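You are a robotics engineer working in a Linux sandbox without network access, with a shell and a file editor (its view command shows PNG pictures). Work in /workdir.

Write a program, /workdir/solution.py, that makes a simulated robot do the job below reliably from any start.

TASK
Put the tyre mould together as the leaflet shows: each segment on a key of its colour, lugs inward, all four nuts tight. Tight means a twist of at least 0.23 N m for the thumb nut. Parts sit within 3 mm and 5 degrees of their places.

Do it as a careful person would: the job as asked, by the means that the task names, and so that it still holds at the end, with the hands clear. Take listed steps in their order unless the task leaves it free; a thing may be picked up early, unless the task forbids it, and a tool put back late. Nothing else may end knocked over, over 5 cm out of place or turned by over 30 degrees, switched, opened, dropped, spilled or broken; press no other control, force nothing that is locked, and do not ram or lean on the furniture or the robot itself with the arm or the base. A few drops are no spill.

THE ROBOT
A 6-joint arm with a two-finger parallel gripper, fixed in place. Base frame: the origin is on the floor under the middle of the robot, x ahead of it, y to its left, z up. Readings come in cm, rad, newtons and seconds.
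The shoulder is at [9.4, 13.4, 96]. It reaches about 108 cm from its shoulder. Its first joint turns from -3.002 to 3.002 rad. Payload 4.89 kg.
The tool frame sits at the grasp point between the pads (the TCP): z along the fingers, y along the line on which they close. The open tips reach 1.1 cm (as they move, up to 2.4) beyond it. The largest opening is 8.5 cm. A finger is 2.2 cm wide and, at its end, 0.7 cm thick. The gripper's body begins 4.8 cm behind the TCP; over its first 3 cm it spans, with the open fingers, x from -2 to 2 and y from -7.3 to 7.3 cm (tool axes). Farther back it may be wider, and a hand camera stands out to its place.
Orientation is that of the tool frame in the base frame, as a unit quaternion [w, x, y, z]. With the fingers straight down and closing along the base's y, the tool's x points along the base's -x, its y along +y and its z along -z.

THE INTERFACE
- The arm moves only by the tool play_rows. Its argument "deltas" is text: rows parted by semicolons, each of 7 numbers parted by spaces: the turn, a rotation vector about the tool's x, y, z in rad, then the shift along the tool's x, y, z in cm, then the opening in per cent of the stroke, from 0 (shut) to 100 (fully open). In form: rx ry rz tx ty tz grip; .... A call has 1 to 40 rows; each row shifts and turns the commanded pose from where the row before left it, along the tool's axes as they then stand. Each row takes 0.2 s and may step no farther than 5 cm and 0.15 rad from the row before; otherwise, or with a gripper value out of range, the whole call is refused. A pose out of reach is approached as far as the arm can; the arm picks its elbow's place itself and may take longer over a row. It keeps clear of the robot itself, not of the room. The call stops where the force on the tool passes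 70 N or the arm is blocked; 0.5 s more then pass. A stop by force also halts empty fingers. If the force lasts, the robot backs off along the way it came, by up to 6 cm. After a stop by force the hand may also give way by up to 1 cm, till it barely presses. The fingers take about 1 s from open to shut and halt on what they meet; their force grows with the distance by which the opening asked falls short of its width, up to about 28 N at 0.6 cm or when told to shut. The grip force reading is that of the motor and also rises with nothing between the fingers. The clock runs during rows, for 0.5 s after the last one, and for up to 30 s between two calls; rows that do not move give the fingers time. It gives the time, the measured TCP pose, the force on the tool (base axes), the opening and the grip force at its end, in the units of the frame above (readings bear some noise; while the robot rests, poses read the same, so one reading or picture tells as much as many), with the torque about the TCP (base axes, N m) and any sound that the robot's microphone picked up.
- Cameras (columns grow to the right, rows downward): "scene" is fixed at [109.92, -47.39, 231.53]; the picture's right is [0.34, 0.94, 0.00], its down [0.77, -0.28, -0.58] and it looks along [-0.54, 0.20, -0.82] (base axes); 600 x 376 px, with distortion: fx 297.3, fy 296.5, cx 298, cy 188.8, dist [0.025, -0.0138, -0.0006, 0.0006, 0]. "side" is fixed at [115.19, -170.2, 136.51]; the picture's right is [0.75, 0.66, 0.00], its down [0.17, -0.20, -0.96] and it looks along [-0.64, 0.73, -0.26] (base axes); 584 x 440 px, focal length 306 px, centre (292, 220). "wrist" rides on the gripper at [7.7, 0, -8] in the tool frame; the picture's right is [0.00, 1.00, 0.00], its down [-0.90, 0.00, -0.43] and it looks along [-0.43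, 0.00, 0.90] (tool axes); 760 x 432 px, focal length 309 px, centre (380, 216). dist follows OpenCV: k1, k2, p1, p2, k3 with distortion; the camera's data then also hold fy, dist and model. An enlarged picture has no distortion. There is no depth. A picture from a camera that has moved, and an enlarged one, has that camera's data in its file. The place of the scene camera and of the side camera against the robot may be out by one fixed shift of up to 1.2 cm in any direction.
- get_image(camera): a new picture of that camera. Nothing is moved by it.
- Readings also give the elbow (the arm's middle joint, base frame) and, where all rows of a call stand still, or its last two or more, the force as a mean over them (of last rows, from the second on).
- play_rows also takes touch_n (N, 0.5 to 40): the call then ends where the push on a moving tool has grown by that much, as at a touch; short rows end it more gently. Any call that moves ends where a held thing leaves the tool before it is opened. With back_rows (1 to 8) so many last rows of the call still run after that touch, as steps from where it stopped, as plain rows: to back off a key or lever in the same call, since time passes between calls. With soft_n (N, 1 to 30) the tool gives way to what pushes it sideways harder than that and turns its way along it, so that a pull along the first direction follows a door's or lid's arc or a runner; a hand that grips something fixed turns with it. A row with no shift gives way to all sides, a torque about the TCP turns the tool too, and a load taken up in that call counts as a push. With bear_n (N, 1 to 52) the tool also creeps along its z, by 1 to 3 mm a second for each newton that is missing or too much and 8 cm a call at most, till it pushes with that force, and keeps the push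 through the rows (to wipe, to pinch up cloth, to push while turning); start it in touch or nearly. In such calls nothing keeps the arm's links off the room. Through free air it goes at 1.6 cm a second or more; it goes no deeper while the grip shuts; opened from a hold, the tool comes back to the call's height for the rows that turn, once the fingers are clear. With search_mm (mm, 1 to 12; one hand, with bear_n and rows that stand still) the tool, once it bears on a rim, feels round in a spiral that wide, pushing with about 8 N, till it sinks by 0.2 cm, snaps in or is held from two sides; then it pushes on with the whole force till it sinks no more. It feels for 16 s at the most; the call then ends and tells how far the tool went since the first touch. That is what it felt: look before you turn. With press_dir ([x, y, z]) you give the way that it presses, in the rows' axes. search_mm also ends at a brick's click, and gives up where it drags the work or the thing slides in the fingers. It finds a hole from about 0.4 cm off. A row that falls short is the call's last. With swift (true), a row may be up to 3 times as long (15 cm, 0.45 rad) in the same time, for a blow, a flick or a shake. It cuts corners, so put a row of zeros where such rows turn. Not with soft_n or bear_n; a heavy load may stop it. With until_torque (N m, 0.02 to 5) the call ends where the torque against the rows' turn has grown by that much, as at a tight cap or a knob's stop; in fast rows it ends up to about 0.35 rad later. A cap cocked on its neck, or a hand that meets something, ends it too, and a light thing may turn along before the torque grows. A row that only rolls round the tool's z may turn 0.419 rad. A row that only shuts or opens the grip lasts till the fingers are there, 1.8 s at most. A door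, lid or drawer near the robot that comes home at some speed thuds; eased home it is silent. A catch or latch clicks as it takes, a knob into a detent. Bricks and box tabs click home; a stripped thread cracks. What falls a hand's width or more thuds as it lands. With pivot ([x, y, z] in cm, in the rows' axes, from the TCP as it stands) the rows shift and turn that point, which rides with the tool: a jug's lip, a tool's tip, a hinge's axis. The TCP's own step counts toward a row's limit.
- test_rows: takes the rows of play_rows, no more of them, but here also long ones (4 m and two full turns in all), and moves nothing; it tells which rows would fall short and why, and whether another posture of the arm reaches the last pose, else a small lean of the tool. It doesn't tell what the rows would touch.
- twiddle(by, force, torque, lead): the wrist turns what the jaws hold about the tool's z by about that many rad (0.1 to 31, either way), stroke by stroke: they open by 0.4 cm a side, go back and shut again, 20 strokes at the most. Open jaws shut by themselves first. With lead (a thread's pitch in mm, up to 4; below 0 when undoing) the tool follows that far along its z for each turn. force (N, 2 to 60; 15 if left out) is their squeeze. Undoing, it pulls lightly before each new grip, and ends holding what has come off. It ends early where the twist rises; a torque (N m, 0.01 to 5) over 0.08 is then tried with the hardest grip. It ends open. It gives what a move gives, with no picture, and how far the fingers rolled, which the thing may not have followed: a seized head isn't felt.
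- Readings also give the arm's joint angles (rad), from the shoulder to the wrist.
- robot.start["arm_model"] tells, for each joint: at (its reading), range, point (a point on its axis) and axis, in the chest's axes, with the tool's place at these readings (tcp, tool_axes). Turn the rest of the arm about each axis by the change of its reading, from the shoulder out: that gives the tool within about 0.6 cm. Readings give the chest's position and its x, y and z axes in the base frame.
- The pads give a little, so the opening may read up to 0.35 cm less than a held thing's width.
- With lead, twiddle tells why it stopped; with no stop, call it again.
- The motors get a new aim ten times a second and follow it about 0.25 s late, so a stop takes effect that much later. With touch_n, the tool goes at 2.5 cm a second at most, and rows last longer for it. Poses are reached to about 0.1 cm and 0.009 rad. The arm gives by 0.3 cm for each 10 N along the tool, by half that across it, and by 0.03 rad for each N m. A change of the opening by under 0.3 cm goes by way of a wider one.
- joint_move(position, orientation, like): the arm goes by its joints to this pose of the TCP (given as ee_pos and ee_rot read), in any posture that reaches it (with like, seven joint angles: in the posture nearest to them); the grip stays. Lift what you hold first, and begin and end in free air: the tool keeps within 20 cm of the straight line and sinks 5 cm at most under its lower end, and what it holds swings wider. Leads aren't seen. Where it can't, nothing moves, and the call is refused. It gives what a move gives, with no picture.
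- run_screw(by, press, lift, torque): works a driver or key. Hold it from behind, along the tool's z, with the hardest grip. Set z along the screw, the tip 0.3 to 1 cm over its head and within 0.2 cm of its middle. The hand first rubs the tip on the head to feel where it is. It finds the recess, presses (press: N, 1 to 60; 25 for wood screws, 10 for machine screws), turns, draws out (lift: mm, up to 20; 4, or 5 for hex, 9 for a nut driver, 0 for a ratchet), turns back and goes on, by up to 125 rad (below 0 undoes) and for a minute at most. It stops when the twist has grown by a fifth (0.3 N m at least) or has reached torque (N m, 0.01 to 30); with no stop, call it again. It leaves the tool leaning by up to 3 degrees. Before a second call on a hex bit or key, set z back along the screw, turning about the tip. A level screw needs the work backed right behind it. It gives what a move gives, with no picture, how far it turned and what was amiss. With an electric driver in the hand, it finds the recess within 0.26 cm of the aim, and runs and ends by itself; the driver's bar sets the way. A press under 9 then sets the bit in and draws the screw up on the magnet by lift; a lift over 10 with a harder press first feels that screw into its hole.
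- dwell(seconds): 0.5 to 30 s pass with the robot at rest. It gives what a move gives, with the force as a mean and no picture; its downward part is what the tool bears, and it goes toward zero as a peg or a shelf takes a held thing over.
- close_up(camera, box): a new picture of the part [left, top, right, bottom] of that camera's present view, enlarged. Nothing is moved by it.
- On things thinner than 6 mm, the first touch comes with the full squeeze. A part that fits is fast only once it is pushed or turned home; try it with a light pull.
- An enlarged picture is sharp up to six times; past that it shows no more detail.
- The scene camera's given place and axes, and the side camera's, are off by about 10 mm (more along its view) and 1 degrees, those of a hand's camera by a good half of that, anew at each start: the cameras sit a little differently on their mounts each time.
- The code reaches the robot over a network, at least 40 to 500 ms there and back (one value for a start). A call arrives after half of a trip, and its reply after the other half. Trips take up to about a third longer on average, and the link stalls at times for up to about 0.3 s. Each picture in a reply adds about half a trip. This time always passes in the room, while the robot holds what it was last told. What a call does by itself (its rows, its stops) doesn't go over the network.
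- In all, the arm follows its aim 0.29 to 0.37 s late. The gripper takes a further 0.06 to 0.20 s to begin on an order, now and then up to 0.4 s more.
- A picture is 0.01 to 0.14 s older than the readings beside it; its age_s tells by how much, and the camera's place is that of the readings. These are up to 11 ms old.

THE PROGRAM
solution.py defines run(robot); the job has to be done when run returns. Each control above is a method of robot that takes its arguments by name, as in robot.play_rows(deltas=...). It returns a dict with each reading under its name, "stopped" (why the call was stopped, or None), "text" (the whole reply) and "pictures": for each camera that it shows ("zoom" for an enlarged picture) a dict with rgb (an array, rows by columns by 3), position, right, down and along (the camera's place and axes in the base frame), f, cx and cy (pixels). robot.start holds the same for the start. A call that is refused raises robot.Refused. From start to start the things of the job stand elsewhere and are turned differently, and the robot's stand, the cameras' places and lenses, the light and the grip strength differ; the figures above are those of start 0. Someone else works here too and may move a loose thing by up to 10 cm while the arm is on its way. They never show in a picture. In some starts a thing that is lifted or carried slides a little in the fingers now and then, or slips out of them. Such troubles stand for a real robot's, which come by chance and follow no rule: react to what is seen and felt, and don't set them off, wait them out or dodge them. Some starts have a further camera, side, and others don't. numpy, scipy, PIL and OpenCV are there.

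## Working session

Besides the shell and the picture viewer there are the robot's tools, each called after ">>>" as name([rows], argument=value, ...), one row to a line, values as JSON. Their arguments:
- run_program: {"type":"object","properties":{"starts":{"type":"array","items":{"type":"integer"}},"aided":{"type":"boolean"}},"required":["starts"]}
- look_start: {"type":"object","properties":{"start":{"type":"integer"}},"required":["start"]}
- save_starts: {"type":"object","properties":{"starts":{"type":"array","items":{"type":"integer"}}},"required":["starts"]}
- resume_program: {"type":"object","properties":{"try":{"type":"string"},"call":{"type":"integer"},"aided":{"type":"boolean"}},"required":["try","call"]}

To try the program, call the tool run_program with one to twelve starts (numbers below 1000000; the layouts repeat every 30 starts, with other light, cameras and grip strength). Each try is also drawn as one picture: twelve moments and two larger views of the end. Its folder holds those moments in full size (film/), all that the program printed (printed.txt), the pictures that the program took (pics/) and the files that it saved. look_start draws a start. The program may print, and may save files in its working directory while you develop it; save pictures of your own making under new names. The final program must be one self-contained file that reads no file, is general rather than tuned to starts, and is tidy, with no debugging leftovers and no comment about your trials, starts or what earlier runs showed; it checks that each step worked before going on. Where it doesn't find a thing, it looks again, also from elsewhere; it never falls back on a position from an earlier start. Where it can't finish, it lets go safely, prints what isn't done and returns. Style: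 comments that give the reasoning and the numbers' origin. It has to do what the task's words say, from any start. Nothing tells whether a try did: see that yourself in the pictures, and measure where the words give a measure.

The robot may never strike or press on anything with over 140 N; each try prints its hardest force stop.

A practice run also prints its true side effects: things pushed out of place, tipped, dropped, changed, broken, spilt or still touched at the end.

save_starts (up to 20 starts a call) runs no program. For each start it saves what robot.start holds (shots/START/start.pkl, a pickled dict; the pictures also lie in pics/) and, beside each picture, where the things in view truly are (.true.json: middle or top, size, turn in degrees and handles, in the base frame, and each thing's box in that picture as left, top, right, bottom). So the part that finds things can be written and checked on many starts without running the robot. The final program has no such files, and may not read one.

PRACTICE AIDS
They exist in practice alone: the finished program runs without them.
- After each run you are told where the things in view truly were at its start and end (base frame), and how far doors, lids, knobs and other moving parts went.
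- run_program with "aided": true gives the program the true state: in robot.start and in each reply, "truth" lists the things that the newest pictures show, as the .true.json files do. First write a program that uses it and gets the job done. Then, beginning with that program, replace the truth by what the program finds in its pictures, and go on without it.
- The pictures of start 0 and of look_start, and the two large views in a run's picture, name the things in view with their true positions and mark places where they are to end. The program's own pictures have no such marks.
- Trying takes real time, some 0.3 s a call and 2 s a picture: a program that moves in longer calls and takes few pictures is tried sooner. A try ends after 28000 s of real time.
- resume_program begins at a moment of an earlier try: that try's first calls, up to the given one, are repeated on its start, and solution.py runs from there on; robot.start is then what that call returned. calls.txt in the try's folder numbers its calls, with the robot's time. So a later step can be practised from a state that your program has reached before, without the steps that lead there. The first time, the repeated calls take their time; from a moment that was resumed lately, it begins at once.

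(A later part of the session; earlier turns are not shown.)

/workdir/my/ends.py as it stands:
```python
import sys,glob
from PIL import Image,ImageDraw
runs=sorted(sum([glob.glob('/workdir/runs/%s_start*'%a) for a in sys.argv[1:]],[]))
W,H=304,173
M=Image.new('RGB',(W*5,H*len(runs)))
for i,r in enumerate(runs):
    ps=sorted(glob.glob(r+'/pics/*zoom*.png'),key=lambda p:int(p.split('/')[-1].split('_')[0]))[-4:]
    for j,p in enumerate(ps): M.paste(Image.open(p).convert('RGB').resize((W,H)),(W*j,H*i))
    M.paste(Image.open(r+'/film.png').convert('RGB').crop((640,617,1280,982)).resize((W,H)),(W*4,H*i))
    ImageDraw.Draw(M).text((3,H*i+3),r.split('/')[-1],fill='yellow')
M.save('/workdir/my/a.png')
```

>>> run_program(starts=[112,113,114,115,116,117])

```text
start 112: the program ran to its end; ended at 1846 s after 900 calls; force stops 0; side effects: none; picture: runs/058_start112/film.png
truly, at the start (base frame, cm): keyed bed middle [37.9, 38.9, 78.4], turned -44.0 degrees; lower sidewall plate middle [67.2, 18.7, 75.9], turned -45.0 degrees; bead core middle [23.7, 30.1, 75.1], turned -161.0 degrees; closing ring middle [67.2, 18.7, 76.0], turned -45.0 degrees; upper sidewall plate middle [18.6, 68.1, 76.7], turned -45.0 degrees; coarse tread segment middle [0.7, 73.6, 76.2], turned -136.0 degrees; fine tread segment middle [52.3, 9.7, 77.0], turned -168.0 degrees; coarse tread segment middle [10.0, 56.9, 77.0], turned -17.0 degrees; fine tread segment middle [60.7, -4.5, 76.8], turned 124.0 degrees; coarse tread segment middle [-5.9, 60.5, 76.7], turned -29.0 degrees; fine tread segment middle [48.0, 15.7, 77.0], turned -112.0 degrees; coarse tread segment middle [18.5, 34.4, 76.2], turned 38.0 degrees; fine tread segment middle [32.3, 20.2, 76.2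], turned -26.0 degrees; distance bush middle [55.8, 48.6, 76.2], turned -87.0 degrees; distance bush middle [46.1, 54.5, 76.2], turned -24.0 degrees; thumb nut middle [57.2, 30.6, 75.8], turned 32.0 degrees
truly, at the end (base frame, cm): keyed bed middle [37.9, 38.9, 78.4], turned -44.0 degrees; lower sidewall plate middle [37.9, 38.9, 76.9], turned -14.0 degrees; bead core middle [37.8, 38.9, 79.1], turned -162.0 degrees; closing ring middle [38.0, 38.9, 77.0], turned -32.0 degrees; upper sidewall plate middle [37.8, 38.9, 81.5], turned -134.0 degrees; coarse tread segment middle [43.0, 33.9, 78.0], turned -134.0 degrees; fine tread segment middle [38.0, 31.7, 78.0], turned -179.0 degrees; coarse tread segment middle [32.7, 43.9, 78.0], turned 46.0 degrees; fine tread segment middle [37.7, 46.1, 78.0], turned 1.0 degrees; coarse tread segment middle [42.9, 44.1, 78.0], turned -44.0 degrees; fine tread segment middle [45.1, 39.1, 78.0], turned -89.0 degrees; coarse tread segment middle [32.9, 33.7, 78.0], turned 136.0 degrees; fine tread segment middle [30.7, 38.8, 78.0], turned 91.0 degrees; distance bush middle [49.2, 39.1, 78.0], turned -97.0 degrees; distance bush middle [37.7, 50.3, 78.0], turned 8.0 degrees; distance bush middle [26.5, 38.7, 78.0], turned -73.0 degrees
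Trouble: the lower plate did not go home
Trouble: out of reach, approached as far as the arm can
The mould is together, and all four nuts are tight.

start 113: the program ran to its end; ended at 2012 s after 852 calls; force stops 0; side effects: none; picture: runs/058_start113/film.png
truly, at the start (base frame, cm): keyed bed middle [60.1, 46.0, 78.4], turned -45.0 degrees; lower sidewall plate middle [88.4, 25.7, 75.9], turned -45.0 degrees; bead core middle [54.9, 70.3, 75.9], turned -75.0 degrees; closing ring middle [88.4, 25.7, 76.0], turned -45.0 degrees; upper sidewall plate middle [39.8, 75.2, 76.7], turned -45.0 degrees; coarse tread segment middle [9.5, 68.5, 76.2], turned 126.0 degrees; fine tread segment middle [68.7, 13.7, 77.0], turned 161.0 degrees; coarse tread segment middle [38.1, 53.1, 77.0], turned 39.0 degrees; fine tread segment middle [79.7, 14.2, 77.0], turned -27.0 degrees; coarse tread segment middle [16.1, 73.3, 76.2], turned 128.0 degrees; fine tread segment middle [85.3, 0.2, 76.2], turned 85.0 degrees; coarse tread segment middle [19.3, 61.6, 76.9], turned -121.0 degrees; fine tread segment middle [55.6, 27.9, 76.2], turned 108.0 degrees; distance bush middle [41.9, 59.3, 77.0], turned -1.0 degrees; distance bush middle [67.1, 60.5, 76.2], turned 170.0 degrees; distance bush middle [26.1, 82.1, 76.2], turned 50.0 degrees
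truly, at the end (base frame, cm): keyed bed middle [60.1, 46.0, 78.4], turned -45.0 degrees; lower sidewall plate middle [60.1, 45.9, 76.9], turned -46.0 degrees; bead core middle [60.1, 45.9, 79.1], turned -135.0 degrees; closing ring middle [60.1, 45.9, 77.0], turned -27.0 degrees; upper sidewall plate middle [60.2, 46.0, 81.5], turned -45.0 degrees; coarse tread segment middle [65.2, 51.0, 78.0], turned -44.0 degrees; fine tread segment middle [60.1, 53.1, 78.0], turned 0.0 degrees; coarse tread segment middle [55.0, 51.0, 78.0], turned 45.0 degrees; fine tread segment middle [67.3, 46.0, 78.0], turned -90.0 degrees; coarse tread segment middle [55.0, 40.9, 78.0], turned 135.0 degrees; fine tread segment middle [52.9, 46.0, 78.0], turned 89.0 degrees; coarse tread segment middle [65.2, 40.9, 78.0], turned -135.0 degrees; fine tread segment middle [60.1, 38.8, 78.0], turned -180.0 degrees; distance bush middle [48.7, 46.0, 78.0], turned -23.0 degrees; distance bush middle [60.1, 57.4, 78.0], turned -147.0 degrees; distance bush middle [71.5, 46.0, 78.0], turned 6.0 degrees
Trouble: the bed was not found
Trouble: the fine segment is not in its place
Trouble: the fine segment is not in its place
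Trouble: the thumb nut is not where it was
The mould is together, and all four nuts are tight.

start 114: the program ran to its end; ended at 1975 s after 1596 calls; force stops 0; side effects: none; picture: runs/058_start114/film.png
truly, at the start (base frame, cm): keyed bed middle [42.4, 42.4, 78.4], turned -45.0 degrees; lower sidewall plate middle [70.7, 22.2, 75.9], turned -45.0 degrees; bead core middle [23.4, 47.2, 75.9], turned 89.0 degrees; closing ring middle [70.7, 22.2, 76.0], turned -45.0 degrees; upper sidewall plate middle [22.1, 71.6, 76.7], turned -45.0 degrees; coarse tread segment middle [16.9, 59.0, 77.0], turned -35.0 degrees; fine tread segment middle [69.4, -3.4, 76.2], turned 75.0 degrees; coarse tread segment middle [0.5, 74.9, 76.2], turned -7.0 degrees; fine tread segment middle [64.9, 8.4, 77.0], turned -45.0 degrees; coarse tread segment middle [3.4, 61.1, 77.0], turned -45.0 degrees; fine tread segment middle [36.0, 26.0, 76.2], turned -139.0 degrees; coarse tread segment middle [0.3, 57.4, 76.2], turned 140.0 degrees; fine tread segment middle [55.7, 10.6, 77.0], turned 17.0 degrees; distance bush middle [43.2, 77.5, 76.2], turned -143.0 degrees; distance bush middle [50.8, 57.6, 76.2], turned -29.0 degrees; distance bush middle [56.6, 53.2, 76.2], turned 90.0 degrees
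truly, at the end (base frame, cm): keyed bed middle [42.4, 42.4, 78.4], turned -45.0 degrees; lower sidewall plate middle [42.4, 42.4, 76.9], turned -30.0 degrees; bead core middle [42.4, 42.4, 79.1], turned 78.0 degrees; closing ring middle [42.4, 42.3, 77.0], turned -27.0 degrees; upper sidewall plate middle [22.1, 71.6, 76.7], turned -45.0 degrees; coarse tread segment middle [37.3, 47.5, 78.0], turned 45.0 degrees; fine tread segment middle [35.2, 42.5, 78.0], turned 90.0 degrees; coarse tread segment middle [47.5, 37.4, 78.0], turned -135.0 degrees; fine tread segment middle [49.6, 42.4, 78.0], turned -90.0 degrees; coarse tread segment middle [47.5, 47.5, 78.0], turned -45.0 degrees; fine tread segment middle [42.4, 35.2, 78.0], turned -179.0 degrees; coarse tread segment middle [37.3, 37.3, 78.0], turned 135.0 degrees; fine tread segment middle [42.4, 49.6, 78.0], turned 0.0 degrees; distance bush middle [43.2, 77.5, 76.2], turned -143.0 degrees; distance bush middle [53.8, 42.4, 78.0], turned 61.0 degrees; distance bush middle [31.0, 42.4, 78.0], turned 83.0 degrees
Trouble: the coarse segment slipped out
Trouble: no bush was found
Trouble: no bush was found
Trouble: no bush was found
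Not done: 1 x bush, 1 x upper plate, 4 x thumb nut, tightening the nuts

start 115: the program ran to its end; ended at 1664 s after 787 calls; force stops 0; side effects: none; picture: runs/058_start115/film.png
truly, at the start (base frame, cm): keyed bed middle [41.1, 42.5, 78.4], turned -44.0 degrees; lower sidewall plate middle [70.7, 22.2, 75.9], turned -45.0 degrees; bead core middle [11.0, 52.4, 75.9], turned -92.0 degrees; closing ring middle [70.7, 22.2, 76.0], turned -45.0 degrees; upper sidewall plate middle [20.3, 76.7, 76.7], turned 15.0 degrees; coarse tread segment middle [7.8, 65.5, 77.0], turned -45.0 degrees; fine tread segment middle [39.1, 21.5, 76.7], turned -42.0 degrees; coarse tread segment middle [22.2, 45.8, 77.0], turned 40.0 degrees; fine tread segment middle [67.1, -2.3, 76.2], turned -155.0 degrees; coarse tread segment middle [-2.5, 73.7, 76.2], turned -150.0 degrees; fine tread segment middle [51.9, 11.0, 77.0], turned 70.0 degrees; coarse tread segment middle [36.4, 58.3, 77.0], turned 46.0 degrees; fine tread segment middle [60.5, 4.1, 77.0], turned -45.0 degrees; distance bush middle [22.4, 36.1, 76.2], turned 50.0 degrees; distance bush middle [32.4, 31.2, 76.2], turned -31.0 degrees; distance bush middle [26.1, 58.1, 77.0], turned -87.0 degrees
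truly, at the end (base frame, cm): keyed bed middle [41.1, 42.5, 78.4], turned -44.0 degrees; lower sidewall plate middle [41.1, 42.4, 76.9], turned -14.0 degrees; bead core middle [41.1, 42.5, 79.1], turned -112.0 degrees; closing ring middle [41.2, 42.4, 77.0], turned -26.0 degrees; upper sidewall plate middle [41.2, 42.5, 81.5], turned -44.0 degrees; coarse tread segment middle [46.1, 47.6, 78.0], turned -44.0 degrees; fine tread segment middle [41.0, 49.6, 78.0], turned 2.0 degrees; coarse tread segment middle [36.0, 47.4, 78.0], turned 46.0 degrees; fine tread segment middle [41.2, 35.3, 78.0], turned -179.0 degrees; coarse tread segment middle [46.3, 37.4, 78.0], turned -134.0 degrees; fine tread segment middle [34.0, 42.3, 78.0], turned 90.0 degrees; coarse tread segment middle [36.1, 37.3, 78.0], turned 136.0 degrees; fine tread segment middle [48.3, 42.6, 78.0], turned -89.0 degrees; distance bush middle [41.3, 31.1, 78.0], turned 77.0 degrees; distance bush middle [29.7, 42.3, 78.0], turned -51.0 degrees; distance bush middle [41.0, 53.9, 78.0], turned -81.0 degrees
Trouble: the bead core slipped out
The mould is together, and all four nuts are tight.

start 116: the program ran to its end; ended at 1977 s after 810 calls; force stops 0; side effects: none; picture: runs/058_start116/film.png
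truly, at the start (base frame, cm): keyed bed middle [49.5, 56.6, 78.4], turned -45.0 degrees; lower sidewall plate middle [77.3, 37.3, 75.9], turned -45.0 degrees; bead core middle [34.6, 48.8, 75.1], turned -75.0 degrees; closing ring middle [77.3, 37.3, 76.0], turned -45.0 degrees; upper sidewall plate middle [32.2, 86.5, 76.7], turned 47.0 degrees; coarse tread segment middle [4.4, 84.9, 76.2], turned -139.0 degrees; fine tread segment middle [64.8, 30.3, 77.0], turned -45.0 degrees; coarse tread segment middle [25.9, 70.0, 77.0], turned 21.0 degrees; fine tread segment middle [62.7, 16.2, 76.2], turned -40.0 degrees; coarse tread segment middle [12.0, 66.9, 76.2], turned 139.0 degrees; fine tread segment middle [58.6, 28.9, 77.0], turned 127.0 degrees; coarse tread segment middle [10.5, 77.0, 77.0], turned 179.0 degrees; fine tread segment middle [56.9, 22.8, 76.2], turned 135.0 degrees; distance bush middle [14.0, 88.1, 76.2], turned 31.0 degrees; distance bush middle [37.1, 73.1, 77.0], turned -125.0 degrees; distance bush middle [33.5, 57.8, 76.1], turned -102.0 degrees
truly, at the end (base frame, cm): keyed bed middle [49.5, 56.6, 78.4], turned -45.0 degrees; lower sidewall plate middle [49.5, 56.6, 76.9], turned -39.0 degrees; bead core middle [49.5, 56.6, 79.1], turned -92.0 degrees; closing ring middle [49.4, 56.6, 77.0], turned -21.0 degrees; upper sidewall plate middle [49.4, 56.6, 81.5], turned -45.0 degrees; coarse tread segment middle [54.5, 51.5, 78.0], turned -135.0 degrees; fine tread segment middle [56.6, 56.6, 78.0], turned -90.0 degrees; coarse tread segment middle [44.4, 61.7, 78.0], turned 45.0 degrees; fine tread segment middle [49.5, 63.7, 78.0], turned 0.0 degrees; coarse tread segment middle [54.6, 61.7, 78.0], turned -45.0 degrees; fine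 tread segment middle [49.5, 49.4, 78.0], turned -180.0 degrees; coarse tread segment middle [44.4, 51.5, 78.0], turned 135.0 degrees; fine tread segment middle [42.3, 56.5, 78.0], turned 90.0 degrees; distance bush middle [38.1, 56.6, 78.0], turned -26.0 degrees; distance bush middle [49.5, 68.0, 78.0], turned -104.0 degrees; distance bush middle [60.9, 56.6, 78.0], turned -52.0 degrees
The mould is together, and all four nuts are tight.

start 117: the program ran to its end; ended at 2009 s after 830 calls; force stops 0; side effects: none; picture: runs/058_start117/film.png
truly, at the start (base frame, cm): keyed bed middle [66.1, 43.5, 78.4], turned -135.0 degrees; lower sidewall plate middle [88.4, 18.7, 75.9], turned -45.0 degrees; bead core middle [52.0, 63.1, 75.9], turned 152.0 degrees; closing ring middle [88.4, 18.7, 76.0], turned -45.0 degrees; upper sidewall plate middle [40.9, 74.0, 76.6], turned 45.0 degrees; coarse tread segment middle [17.9, 53.0, 76.2], turned -43.0 degrees; fine tread segment middle [59.3, 12.3, 76.2], turned 151.0 degrees; coarse tread segment middle [49.8, 29.3, 76.2], turned 171.0 degrees; fine tread segment middle [77.7, 2.8, 77.0], turned 58.0 degrees; coarse tread segment middle [15.4, 66.8, 76.2], turned -131.0 degrees; fine tread segment middle [64.5, 20.7, 77.0], turned -108.0 degrees; coarse tread segment middle [35.3, 46.4, 77.0], turned -87.0 degrees; fine tread segment middle [87.4, -6.2, 76.2], turned -6.0 degrees; distance bush middle [41.9, 31.2, 76.2], turned 150.0 degrees; distance bush middle [51.7, 37.9, 76.2], turned 171.0 degrees; distance bush middle [54.0, 54.0, 77.0], turned 42.0 degrees
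truly, at the end (base frame, cm): keyed bed middle [66.1, 43.5, 78.4], turned -135.0 degrees; lower sidewall plate middle [66.1, 43.5, 76.9], turned -32.0 degrees; bead core middle [66.1, 43.5, 79.1], turned 146.0 degrees; closing ring middle [66.1, 43.5, 77.0], turned -13.0 degrees; upper sidewall plate middle [66.2, 43.5, 81.5], turned 45.0 degrees; coarse tread segment middle [61.1, 48.6, 78.0], turned 45.0 degrees; fine tread segment middle [73.3, 43.4, 78.0], turned -91.0 degrees; coarse tread segment middle [61.0, 38.4, 78.0], turned 134.0 degrees; fine tread segment middle [59.0, 43.5, 78.0], turned 90.0 degrees; coarse tread segment middle [71.2, 48.5, 78.0], turned -45.0 degrees; fine tread segment middle [66.1, 36.3, 78.0], turned -180.0 degrees; coarse tread segment middle [71.2, 38.4, 78.0], turned -135.0 degrees; fine tread segment middle [66.2, 50.6, 78.0], turned 0.0 degrees; distance bush middle [77.5, 43.5, 78.0], turned 129.0 degrees; distance bush middle [54.7, 43.5, 78.0], turned 173.0 degrees; distance bush middle [66.2, 54.9, 78.0], turned 79.0 degrees
Trouble: the coarse segment slipped out
Trouble: the fine segment slipped out
The mould is together, and all four nuts are tight.
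```

```bash
cd /workdir && python3 my/ends.py 058 && ls && ls src my | head -100 && wc -l src/* solution.py
```

```text
my
pics
runs
shots
solution.py
src
start0
my:
a.png
b.png
build.py
c.png
cal.pkl
cal0.py
cal1.py
det0.png
det28.png
det29.png
dev.py
ends.py
ext.py
final_v1.py
final_v2.py
lib0.py
loose28.pkl
loose29.pkl
m.py
maps.pkl
meas.py
meas2.py
mk.sh
mont.py
o28.txt
o29.txt
probe.pkl
pv.py
rebuild.py
rect.py
s111.pkl
s111_raw.pkl
s_creep.py
s_flush.tpl
s_jam.tpl
s_notight.py
s_r111.py
s_rel.py
s_rel.tpl
s_ring.py
s_test.py
s_track.py
s_x.py
src_v1
src_v2
src_v3
src_v4
src_v5
src_v6
sub.py
sum.py
t1.py
t10.py
t11.py
t12.py
t13.py
t14.py
t15.py
t16.py
t17.py
t18.py
t19.py
t2.py
t20.py
t21.py
t22.py
t23.py
t24.py
t25.py
t26.py
t27.py
t28.py
t29.py
t3.py
t30.py
t31.py
t32.py
t33.py
t34.py
t4.py
t5.py
t6.py
t7.py
t8.py
t9.py
tw.py
up.pkl
wr0.png
wr1.png
wr2.png

src:
a_geom.py
b_arm.py
c_solid.py
d_parts.py
e_view.py
f_detect.py
g_grasp.py
    89 src/a_geom.py
   142 src/b_arm.py
   145 src/c_solid.py
    65 src/d_parts.py
   202 src/e_view.py
   179 src/f_detect.py
   121 src/g_grasp.py
   371 src/h_eyes.py
   568 src/i_job.py
    36 src/t_collect.py
    52 src/t_dev.py
     6 src/z_run.py
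  1865 solution.py
  3841 total
```

```bash
cd /workdir && cat src/h_eyes.py && cat my/rebuild.py
```

```text
# ----------------------------------------------------------------------------------------
# Looking at the bench
# ----------------------------------------------------------------------------------------
KEYS = 7.67 * heading(np.arange(8) * np.pi / 4) + 0.3 * Z
BED_THICKNESS, BOARD_THICKNESS = 1.8, 0.8
COUNTS = {RING: 1, UPPER: 1, LOWER: 1, CORE: 1, COARSE: 4, FINE: 4, BUSH: 4, NUT: 4}
GROUPS = ((RING,), (UPPER,), (LOWER,), (CORE,), (COARSE, FINE), (BUSH,), (NUT,))
SURE = 0.38  # in close pictures parts score 0.45 to 0.7, chance likenesses under 0.3
SAFE_INSIDE = 11  # a part that falls from carrying height bounces less far than this
FLAT = (1.0, 1.0, 0.03, 0.001, 0.001, 0.1)


def find_keys(view, pixels_per_cm):
    """The bed's pose and its keys' pixels, from the octagon of red and blue spots; None if it isn't there."""
    small = cv2.GaussianBlur(view.rgb, (0, 0), 0.7)
    around = cv2.medianBlur(small.clip(0, 255).astype(np.uint8), int(2 * pixels_per_cm) * 2 + 1)
    a, b, _ = np.moveaxis(chroma(small) - chroma(around.astype(np.float32)), -1, 0)
    spots, slopes = [], []
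    for mask in (a > 0.35, (a < -0.12) & (b < -0.25)):
        _, _, sizes, centres = cv2.connectedComponentsWithStats(mask.astype(np.uint8))
        area = sizes[:, cv2.CC_STAT_AREA] / pixels_per_cm ** 2
        spots.append(centres[(area > 0.4) & (area < 6)] + 0.5)
        rays = np.column_stack([(spots[-1] - view.centre) / view.focal, np.ones(len(spots[-1]))]) @ view.camera[:3, :3].T
        slopes.append(rays / -rays[:, 2:])
    best = None
    # Any two red spots may be opposite keys; how far apart they look gives the bed's depth.
    for p, q in combinations(slopes[0], 2) if len(slopes[1]) else ():
        depth = 2 * KEYS[0, 0] / norm(p - q)
        bed = pose(view.eye + depth * (p + q) / 2 - 0.3 * Z, rot(azimuth(p - q) * Z))
        misses = [norm(view.eye + depth * slopes[k % 2] - key) for k, key in enumerate(apply(bed, KEYS))]
        count = sum(miss.min() < 0.9 for miss in misses)
        if count >= 7 and 0.6 < view.focal / depth / pixels_per_cm < 1.7 and (best is None or count > best[0]):
            best = count, bed, [spots[k % 2][miss.argmin()] for k, miss in enumerate(misses) if miss.min() < 0.9]
    return best and best[1:]


class Eyes:
    """Takes pictures with the hand camera, and keeps what is known of the bench."""

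    def __init__(self, robot, arm):
        self.robot, self.arm = robot, arm
        self.mount, self.grey = np.eye(4), np.zeros(3)
        self.bed = self.frame = self.cells = None
        self.bare = self.ground = None  # the bench with its boards, and with the clutter too
        self.allowed = self.free = self.floor = None  # where a part may lie, where one may be put, and the drop in front
        self.loose, self.fitted = [], []
        self.ghosts = []  # parts that were not there when the hand came for them
        self.doubts, self.looks, self.unseen = [], [], None  # of the search under way
        self.surveys = self.rounds = self.fruitless = 0

    @property
    def bench(self):
        return self.bed.position[2] - BED_THICKNESS

    @property
    def mould(self):
        return [self.bed] + [Thing(solid, self.bed.T @ place) for solid, place in self.fitted]

    def relief(self, without=None):
        return self.ground.with_things([thing for thing in self.mould + self.loose if thing is not without])

    def look(self, point=None, radius=None):
        """A picture from where the hand is, enlarged to a radius about a point if those are given."""
        if point is None:
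            picture = self.robot.get_image(camera="wrist")["pictures"]["wrist"]
        else:
            x, y, depth = apply(inv(self.arm.pose @ CAMERA @ self.mount), point)
            size = np.array([WIDTH, HEIGHT]) / 2
            half = size * np.clip(radius * FOCAL / depth / size[1], 1 / 6, 1)
            centre = np.clip(size + FOCAL * np.array([x, y]) / depth, half, 2 * size - half)
            box = [int(value) for value in (*(centre - half), *(centre + half))]
            picture = self.robot.close_up(camera="wrist", box=box)["pictures"]["zoom"]
        return View(picture, self.arm.reading["finger_gap"], self.mount, self.grey)

    def go_and_face(self, point, yaw, pitch, distance):
        """Aims the camera at a point, which comes to lie just above the fingers in the picture.

        Where the arm can't take that view, it turns outward and leans: out for a far point, back for a near one."""
        outward = azimuth(point - self.arm.base)
        lean = 0.7 if norm((point - self.arm.base)[:2]) > 55 else -0.9
        for share in np.linspace(0, 1, 21):
            R = hand(yaw + share * wrap(outward - yaw), pitch + share * (lean - pitch))
            T = pose(point - R @ (CAMERA[:3, 3] + distance * rot(0.1 * Y) @ CAMERA[:3, 2]), R)
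            for route in self.arm.routes(T) if self.arm.reaches(T) and self.keeps_in_front(T) else ():
                goals = [raised(waypoint, T[2, 3]) for waypoint in (self.arm.aim, *route, T)]
                if self.arm.can_follow(goals):
                    stopped = self.arm.move(*goals, step=12, turn=0.4, swift=True)
                    if stopped:
                        raise Trouble(stopped)
                    return True
                log("    view not followable", share, len(route))  #dbg
        return False

    def keeps_in_front(self, tool):
        """The back of the bench has the leaflet on it and a shelf 60 cm over it; the wrist stays out of there."""
        if self.frame is None:
            return True
        tip, wrist = apply(inv(self.frame) @ tool, [0 * Z, -WRIST_TO_TCP * Z])
        return tip[0] < 22 and wrist[0] < (22 if wrist[2] > 40 else 30)

    def find_bed(self):
        """Looks down on the room round the robot, from ever wider angles, until the keys show."""
        start = self.arm.pose[:3, 3] - self.arm.base
        for turn in (0.4, -0.4, 1.2, -1.2, 0.8, 0.0, 2.0, -2.0):
            angle = azimuth(start) + turn
            self.arm.move(pose(self.arm.base + 50 * heading(angle) + start[2] * Z, hand(angle, -0.3)))
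            view = self.look()
            for pixels_per_cm in (7, 4):
                found = find_keys(view, pixels_per_cm)
                if found:
                    return found[0]
        raise Trouble("the bed was not found")

    def calibrate(self, bed):
        """Sees the bed from four sides, and solves for the camera's true mount and the bed's pose together."""
        views, sightings = [], []
        for yaw, pitch, distance in ((-1.7, 0, 26), (0, -0.35, 28), (0.9, 0.35, 28), (1.9, 0, 26)):
            self.go_and_face(bed[:3, 3], azimuth(bed[:3, 3] - self.arm.base) + yaw, pitch, distance)
            view = self.look(bed[:3, 3], 13.5)
            views.append(view)
            found = find_keys(view, view.focal / distance)
            if found:
                seen = pose(found[0][:3, 3], rot(wrap(azimuth(found[0][:3, 0]) - azimuth(bed[:3, 0]), np.pi / 2) * Z) @ bed[:3, :3])
                keys = view.project(apply(seen, KEYS))[0]
                sightings += [(view, KEYS[norm(keys - spot).argmin()], spot) for spot in found[1]]
        if len(sightings) < 21:
            raise Trouble("the keys were not seen from enough sides")

        def adjust(step):
            mount = self.mount @ pose(step[4:7], rot(step[7:]))
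            for view in views:
                view.set_mount(mount)
            return mount, pose(bed[:3, 3] + step[:3], rot(step[3] * Z) @ bed[:3, :3])

        def misses(step):
            moved = adjust(step)[1]
            return np.concatenate([view.project(apply(moved, key))[0] - spot for view, key, spot in sightings])

        self.mount, bed = adjust(least_squares(misses, np.zeros(10), loss="soft_l1").x)
        for reach in CLOSE_FIT + (0.02, 0.02):
            H, g = np.eye(10), np.zeros(10)
            for view, points, motion, error, votes, sigma in matches(views, BED, bed, reach):
                local = motion @ view.camera[:3, :3]
                J = np.column_stack([motion, np.cross(points - bed[:3, 3], motion)[:, 2],
                                     -local, -np.cross(apply(view.to_camera, points), local)])
                H, g = H + J.T * (votes / sigma ** 2) @ J, g + J.T * (votes / sigma ** 2) @ error
            self.mount, bed = adjust(np.linalg.solve(H, g))
        if fit(views, BED, bed, [0.03], FLAT)[1] < 0.35:
            raise Trouble("the camera could not be calibrated")
        plain = apply(bed, 4 * heading(np.arange(40.0)))
        self.grey = np.median(np.vstack([chroma(view.rgb[view.pixels(plain)[:2]]) for view in views[1:2]]), 0)
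        self.bed = Thing(BED, bed)
        # The bed stands square to the bench, whose front is the side that faces the robot.
        toward = azimuth(bed[:3, 3] - self.arm.base)
        self.frame = pose(bed[:3, 3] - BED_THICKNESS * Z, rot((toward + wrap(azimuth(bed[:3, 0]) - toward, np.pi / 2)) * Z))
        across, along = np.mgrid[-36:39:CELL, -69:72:CELL]
        self.cells = apply(self.frame, np.dstack([across, along, 0 * along]))

    def survey(self):
        """Pictures of the whole bench from two rows of places 36 cm above it, a little elsewhere each time."""
        views, offset = [], (0, 5, -5)[self.surveys % 3]
        self.surveys += 1
        for across, along in ((-13, 14), (-13, 41), (12, 41), (12, 14), (12, -13), (12, -40), (-13, -40), (-13, -13)):
            point = apply(self.frame, (across + offset / 2, along + offset, 0))
            self.go_and_face(point, azimuth(self.frame[:3, 0]), -0.25, 36)
            views.append(self.look())
        return views

    def look_round(self, point):
        """Enlarged pictures of a spot from three sides, a little different ones each time."""
        self.rounds += 1
        outward = azimuth(point - self.arm.base) + 0.3 * np.sin(self.rounds)
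        sides = ((-1.3, -0.05), (0.0, -0.4), (1.3, 0.05))[::(-1) ** self.rounds]
        return [self.look(point, 13) for yaw, pitch in sides if self.go_and_face(point, outward + yaw, pitch, 30)]

    def follow_bed(self, views):
        """The bed stands loose, so a part that caught on it may have dragged it: a pose that fits clearly better is taken."""
        starts = [shifted(self.bed.T, shift) @ pose(R=rot(turn * Z)) for shift in (0 * Z, *2 * heading(QUARTERS)) for turn in (-0.08, 0.08)]
        T, score = max((fit(views, BED, start, (1.2, 0.9, 0.6) + WIDE_FIT, FLAT) for start in starts), key=lambda pair: pair[1])
        log("    bed: moved", T[:3, 3] - self.bed.position, "%.1f deg" % np.degrees(rotvec(T[:3, :3] @ self.bed.T[:3, :3].T)[2]), "score %.2f for %.2f" % (score, fit(views, BED, self.bed.T, WIDE_FIT[-1:], FLAT)[1]))  #dbg
        if score > 1.3 * fit(views, BED, self.bed.T, WIDE_FIT[-1:], FLAT)[1] + 0.03:
            self.bed.T = shifted(T, (self.bed.position - T[:3, 3]) * Z)

    def missing(self, solid):
        return COUNTS[solid] - sum(thing.solid is solid for thing in self.mould + self.loose)

    def within(self, point, radius):
        return norm((self.cells - point)[..., :2]) < radius

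    def strike_off(self, views, things):
        """Forgets the parts that the pictures no longer show in their places."""
        for thing in things:
            near = best_views(views, thing.position)
            if len(near) > 1 and judge(near, thing.solid, thing.T, 0.12) < 0.15:
                log("  gone", thing.solid.name, thing.position)  #dbg
                self.loose.remove(thing)

    def take_stock(self, views, allowed, least, groups=GROUPS, thorough=0):
        """Adds the missing parts that the pictures show, the big ones first.

        Thorough, it also looks for them on top of what is known (1), and leaning in any way (2)."""
        for view in views:
            view.margin = -0.8 if thorough else 500
            view.claim(self.mould + self.loose)
        for kinds in groups:
            wanted, found = {solid: self.missing(solid) for solid in kinds}, []
            for solid in [solid for solid in kinds if wanted[solid] > 0]:
                rests = any_rests(solid) if thorough > 1 else RESTS[solid]
                seeds = find_seeds(views, solid, rests, self.cells, allowed, self.relief() if thorough else self.bare)
                found += follow_up(views, solid, seeds, 20 if thorough > 1 else 6)
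            found = [thing for thing in found if (allowed & self.within(thing.position, 0.6)).any()
                     and not any(map(thing.overlaps, self.mould + self.loose))]
            for thing in found:
                thing.score -= 0.1 * sum(map(thing.resembles, self.ghosts))
            chosen = choose(found, wanted, least)
            self.loose += chosen
            for thing in chosen: log("  found", thing.solid.name, thing.position, "tilt %.0f score %.2f" % (np.degrees(tilt(thing.T)), thing.score), "thorough" * thorough)  #dbg
            for view in views:
                view.claim(chosen)
            self.doubts += choose([thing for thing in found if not any(map(thing.overlaps, chosen))], wanted, 0.27)
            for thing in choose([t for t in found if not any(map(t.overlaps, chosen))], {s: 1 for s in kinds}, 0.25): log("    (not)", thing.solid.name, thing.position, "tilt %.0f score %.2f" % (np.degrees(tilt(thing.T)), thing.score))  #dbg

    def unexplained(self, views):
        """Cells over which most views see neither bench nor board nor a known part."""
        for view in views:
            view.margin = 500
            view.claim(self.mould + self.loose)
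        blobs, inside = np.zeros(self.allowed.shape, bool), ~grown(~self.allowed, 1.8)
        for height in (0.3, 1.8, 4.2):
            counts = colour_counts(views, self.ground.under(self.cells) + height * Z)
            blobs |= opened(inside & (counts[..., :WOOD].sum(2) > 0.7 * counts.sum(2)), 0.5)
        return blobs

    def complete(self):
        return all(self.missing(solid) <= 0 for solid in COUNTS)

    def examine(self, spot, suspect=0):
        """Looks closely round a spot, and brings the list of loose parts up to date there.

        What stays unexplained is kept for a second go, and so is everything within 'suspect' of the spot."""
        views, region = self.look_round(spot * (1, 1, 0) + (self.bench + 2) * Z), self.allowed & self.within(spot, 12)
        log("  look at", spot[:2], len(views))  #dbg
        self.unseen &= ~self.within(spot, 10)
        self.strike_off(views, [thing for thing in self.loose if norm((thing.position - spot)[:2]) < 10])
        self.take_stock(views, region, SURE)
        if not self.complete():
            odd = grown(self.unexplained(views), 2.5) | self.within(spot, suspect)
            self.looks.append(([view.source for view in views], region, region & odd))

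    def scour(self, interest):
        """Examines the cells of interest until nothing is missing, those near the bed first."""
        interest = interest * np.exp(-(norm(self.cells - self.bed.position) / 45) ** 2)
        while not self.complete() and (interest * self.unseen).any():
            best = ndimage.gaussian_filter(interest * self.unseen, 4 / CELL).argmax()
            self.examine(self.cells.reshape(-1, 3)[best])
            interest = interest * ~self.covered()

    def rummage(self):
        """Goes through the close pictures again, for parts that lie on others or lean in some odd way."""
        for thorough in (1, 2):
            for sources, *regions in self.looks:
                if not self.complete() and regions[thorough - 1].any():
                    self.take_stock([View(*source) for source in sources], regions[thorough - 1], SURE, thorough=thorough)
        self.looks = []

    def search(self, point=None, needed=None, views=None):
        """Looks for the missing parts: near a point, then wherever something unknown shows, then everywhere."""
        self.doubts, self.looks, self.unseen = [], [], self.allowed.copy()
        if point is not None:
            self.examine(point, 12)
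            self.rummage()
        # What the ring hides, lying across the mould, will show once it is lifted off.
        if self.complete() or any(thing.solid is RING and self.over_bed(thing) for thing in self.loose):
            return
        if views is None:
            views = self.survey()
            self.strike_off(views, list(self.loose))
        self.take_stock(views, self.allowed, 0.35, GROUPS[:3])
        # Each blob counts the same, however large, or glare on the bench would outweigh a nut.
        patches, _ = ndimage.label(self.unexplained(views))
        self.scour((patches > 0) / np.bincount(patches.ravel())[patches])
        self.take_stock(views, self.allowed, 0.55)
        hints = [thing for thing in self.doubts if self.missing(thing.solid)] + [self.bed]
        self.scour(np.any([self.within(thing.position, 1) for thing in hints], 0))
        self.rummage()
        if needed is not None and not self.has(needed):
            # The best of the doubtful is worth a try, off the bed, since the hand looks again before it grips.
            doubts = [thing for thing in self.doubts if not self.over_bed(thing)
                      and not any(map(thing.overlaps, self.mould + self.loose))]
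            self.loose += choose(doubts, {solid: solid is needed for solid in COUNTS}, 0.3)
        if needed is not None and not self.has(needed):
            self.examine(self.bed.position, 12)
            self.scour(self.allowed)
            self.rummage()
            self.fruitless += not self.has(needed)

    def has(self, solid):
        return any(thing.solid is solid for thing in self.loose)

    def over_bed(self, thing):
        """True if some of a thing is more than 0.7 cm inside the edge of the bed, which is 22 cm square."""
        return (np.abs(apply(inv(self.bed.T), thing.cloud) - 10 * Z).max(1) < 10.3).any()

    def covered(self):
        """Cells under, or close beside, the known parts."""
        return self.relief().under(self.cells, 4)[..., 2] > self.ground.under(self.cells, 4)[..., 2] + 0.3

    def free_spots(self, thing, count=4):
        """Spots of bare bench near a thing and near the robot, with room for it and for the open hand."""
        relief = self.relief(without=thing)
        flat = relief.heights[relief.cells(self.cells)] < self.bench + 0.1
        room = CELL * ndimage.distance_transform_edt(flat)
        room *= self.free & self.within(self.arm.base, 85) & ~self.within(thing.position, 5)
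        spots = self.cells[room >= min(max(thing.solid.radius + 2, 6), room.max())]
        chosen = []
        while len(spots) and len(chosen) < count:
            chosen.append(spots[(norm(spots - thing.position) + norm(spots - self.arm.base)).argmin()])
            spots = spots[norm(spots - chosen[-1]) > 10]
        return chosen

    def map_bench(self, views):
        """Maps the bench and what else is on it: two boards, the leaflet, rags."""
        counts = colour_counts(views, self.cells + 0.4 * Z)
        wood, board = (counts[..., colour] > 0.5 * counts.sum(2) for colour in (WOOD, BOARD))
        corners = cv2.convexHull(cv2.findNonZero(opened(wood, 1.5).astype(np.uint8)))
        on_bench = cv2.fillConvexPoly(np.zeros(wood.shape, np.uint8), corners, 1) > 0
        heights = np.zeros(wood.shape, np.float32)
        # Parts hide some of each board, so it is taken as the rectangle round its blue.
        board = opened(board, 0.6)
        patches, count = ndimage.label(grown(board, 2.5))
        for patch in (board & (patches == k + 1) for k in range(count)):
            if patch.sum() * CELL ** 2 > 150:
                corners = cv2.boxPoints(cv2.minAreaRect(cv2.findNonZero(patch.astype(np.uint8))))
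                cv2.fillConvexPoly(heights, np.round(corners).astype(int), BOARD_THICKNESS)
        self.bare = self.ground = self.as_relief(heights)
        self.take_stock(views, on_bench, 0.3, GROUPS[:3])
        # Whatever else is wide and hides the bench is clutter; the leaflet's drawings must not pass for parts.
        counts = colour_counts(views, self.cells + 0.4 * Z)
        hidden = counts[..., WOOD:].sum(2) <= 0.2 * counts.sum(2)
        behind = (self.cells - self.bed.position) @ self.frame[:3, 0] > 0
        floor = ~on_bench & ~behind
        core = ~opened(~opened(hidden & ~floor, 5), 8)
        wide = grown(core, 4) & (heights == 0)
        # A square of 7.5 cm fits into the leaflet's corners, but not into a part that lies against its foot.
        clutter = wide & (core | ndimage.binary_opening(wide & ~opened(~hidden, 1.2), np.ones((25, 25))))
        # Such a part still makes the outline bulge. The foot is straight, so up to 1.5 cm before its line is cut off.
        depth, columns = np.cumsum(clutter & behind, 0), np.arange(clutter.shape[1])
        front, middle = (depth == 0).sum(0), self.within(self.bed.position, 15).any(0)
        slope, offset = stats.siegelslopes(front[middle], columns[middle])
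        clutter &= ~behind | (depth > np.clip(offset + slope * columns - front, 0, 1.5 / CELL))
        # Clutter is taken to rise like the leaflet: at 60 degrees, to 26 cm.
        ramp = np.minimum(np.sqrt(3) * CELL * ndimage.distance_transform_edt(clutter), 26)
        self.ground = self.as_relief(np.maximum(heights, ramp * (on_bench | behind & on_bench.any(0))))
        self.allowed = grown(on_bench, 0.6) & ~grown(clutter, 0.6) & self.within(self.arm.base, 103)
        self.allowed[:, [0, -1]] = False
        self.free, self.floor = ~grown(~on_bench | wide, 5) & ~grown(floor, 9), self.cells[floor]

    def from_edge(self, point):
        """How far a point is from the bench's front edge, up to SAFE_INSIDE."""
        return norm((self.floor - point)[:, :2]).min(initial=SAFE_INSIDE)

    def as_relief(self, heights):
        """Carries heights over the bench from the cells' grid to a relief's."""
        relief = Relief(self.bed.position, None)
        y, x = np.mgrid[:Relief.SIZE, :Relief.SIZE] * Relief.STEP + relief.corner[::-1, None, None]
        local = (np.dstack([x, y, 0 * x]) - self.cells[0, 0]) @ self.frame[:3, 1::-1]
        heights = cv2.remap(heights.astype(np.float32), (local / CELL).astype(np.float32), None, cv2.INTER_NEAREST)
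        relief.heights = heights + np.float32(self.bench)
        return relief
# rebuild what the eyes knew from the pictures of a final-build run
exec(open('/workdir/my/dev.py').read())
import zlib
def rebuilt(run):
    job=Job(FakeRobot()); e=job.eyes; ns=pics(run)
    def v(n): return view(run,n,8.5,dict(mount=e.mount,grey=e.grey))
    k=0
    while True:
        f=find_keys(v(ns[k]),7) or find_keys(v(ns[k]),4); k+=1
        if f: break
    it=iter(ns[k:]); e.look=lambda *a:v(next(it)); e.go_and_face=lambda *a:True
    e.calibrate(f[0]); V=e.survey(); e.map_bench(V)
    return job,V,list(it)
def savestate(job,name,calls):
    g=dict(globals()); src=open('/workdir/src/t_dev.py').read(); g.update(CALLS=[calls]); exec(src[src.index('def checkpoint'):src.index('def restore')].replace('"state%d.pkl" % CALLS[0]',repr(name)),g); g['checkpoint'](job)
```

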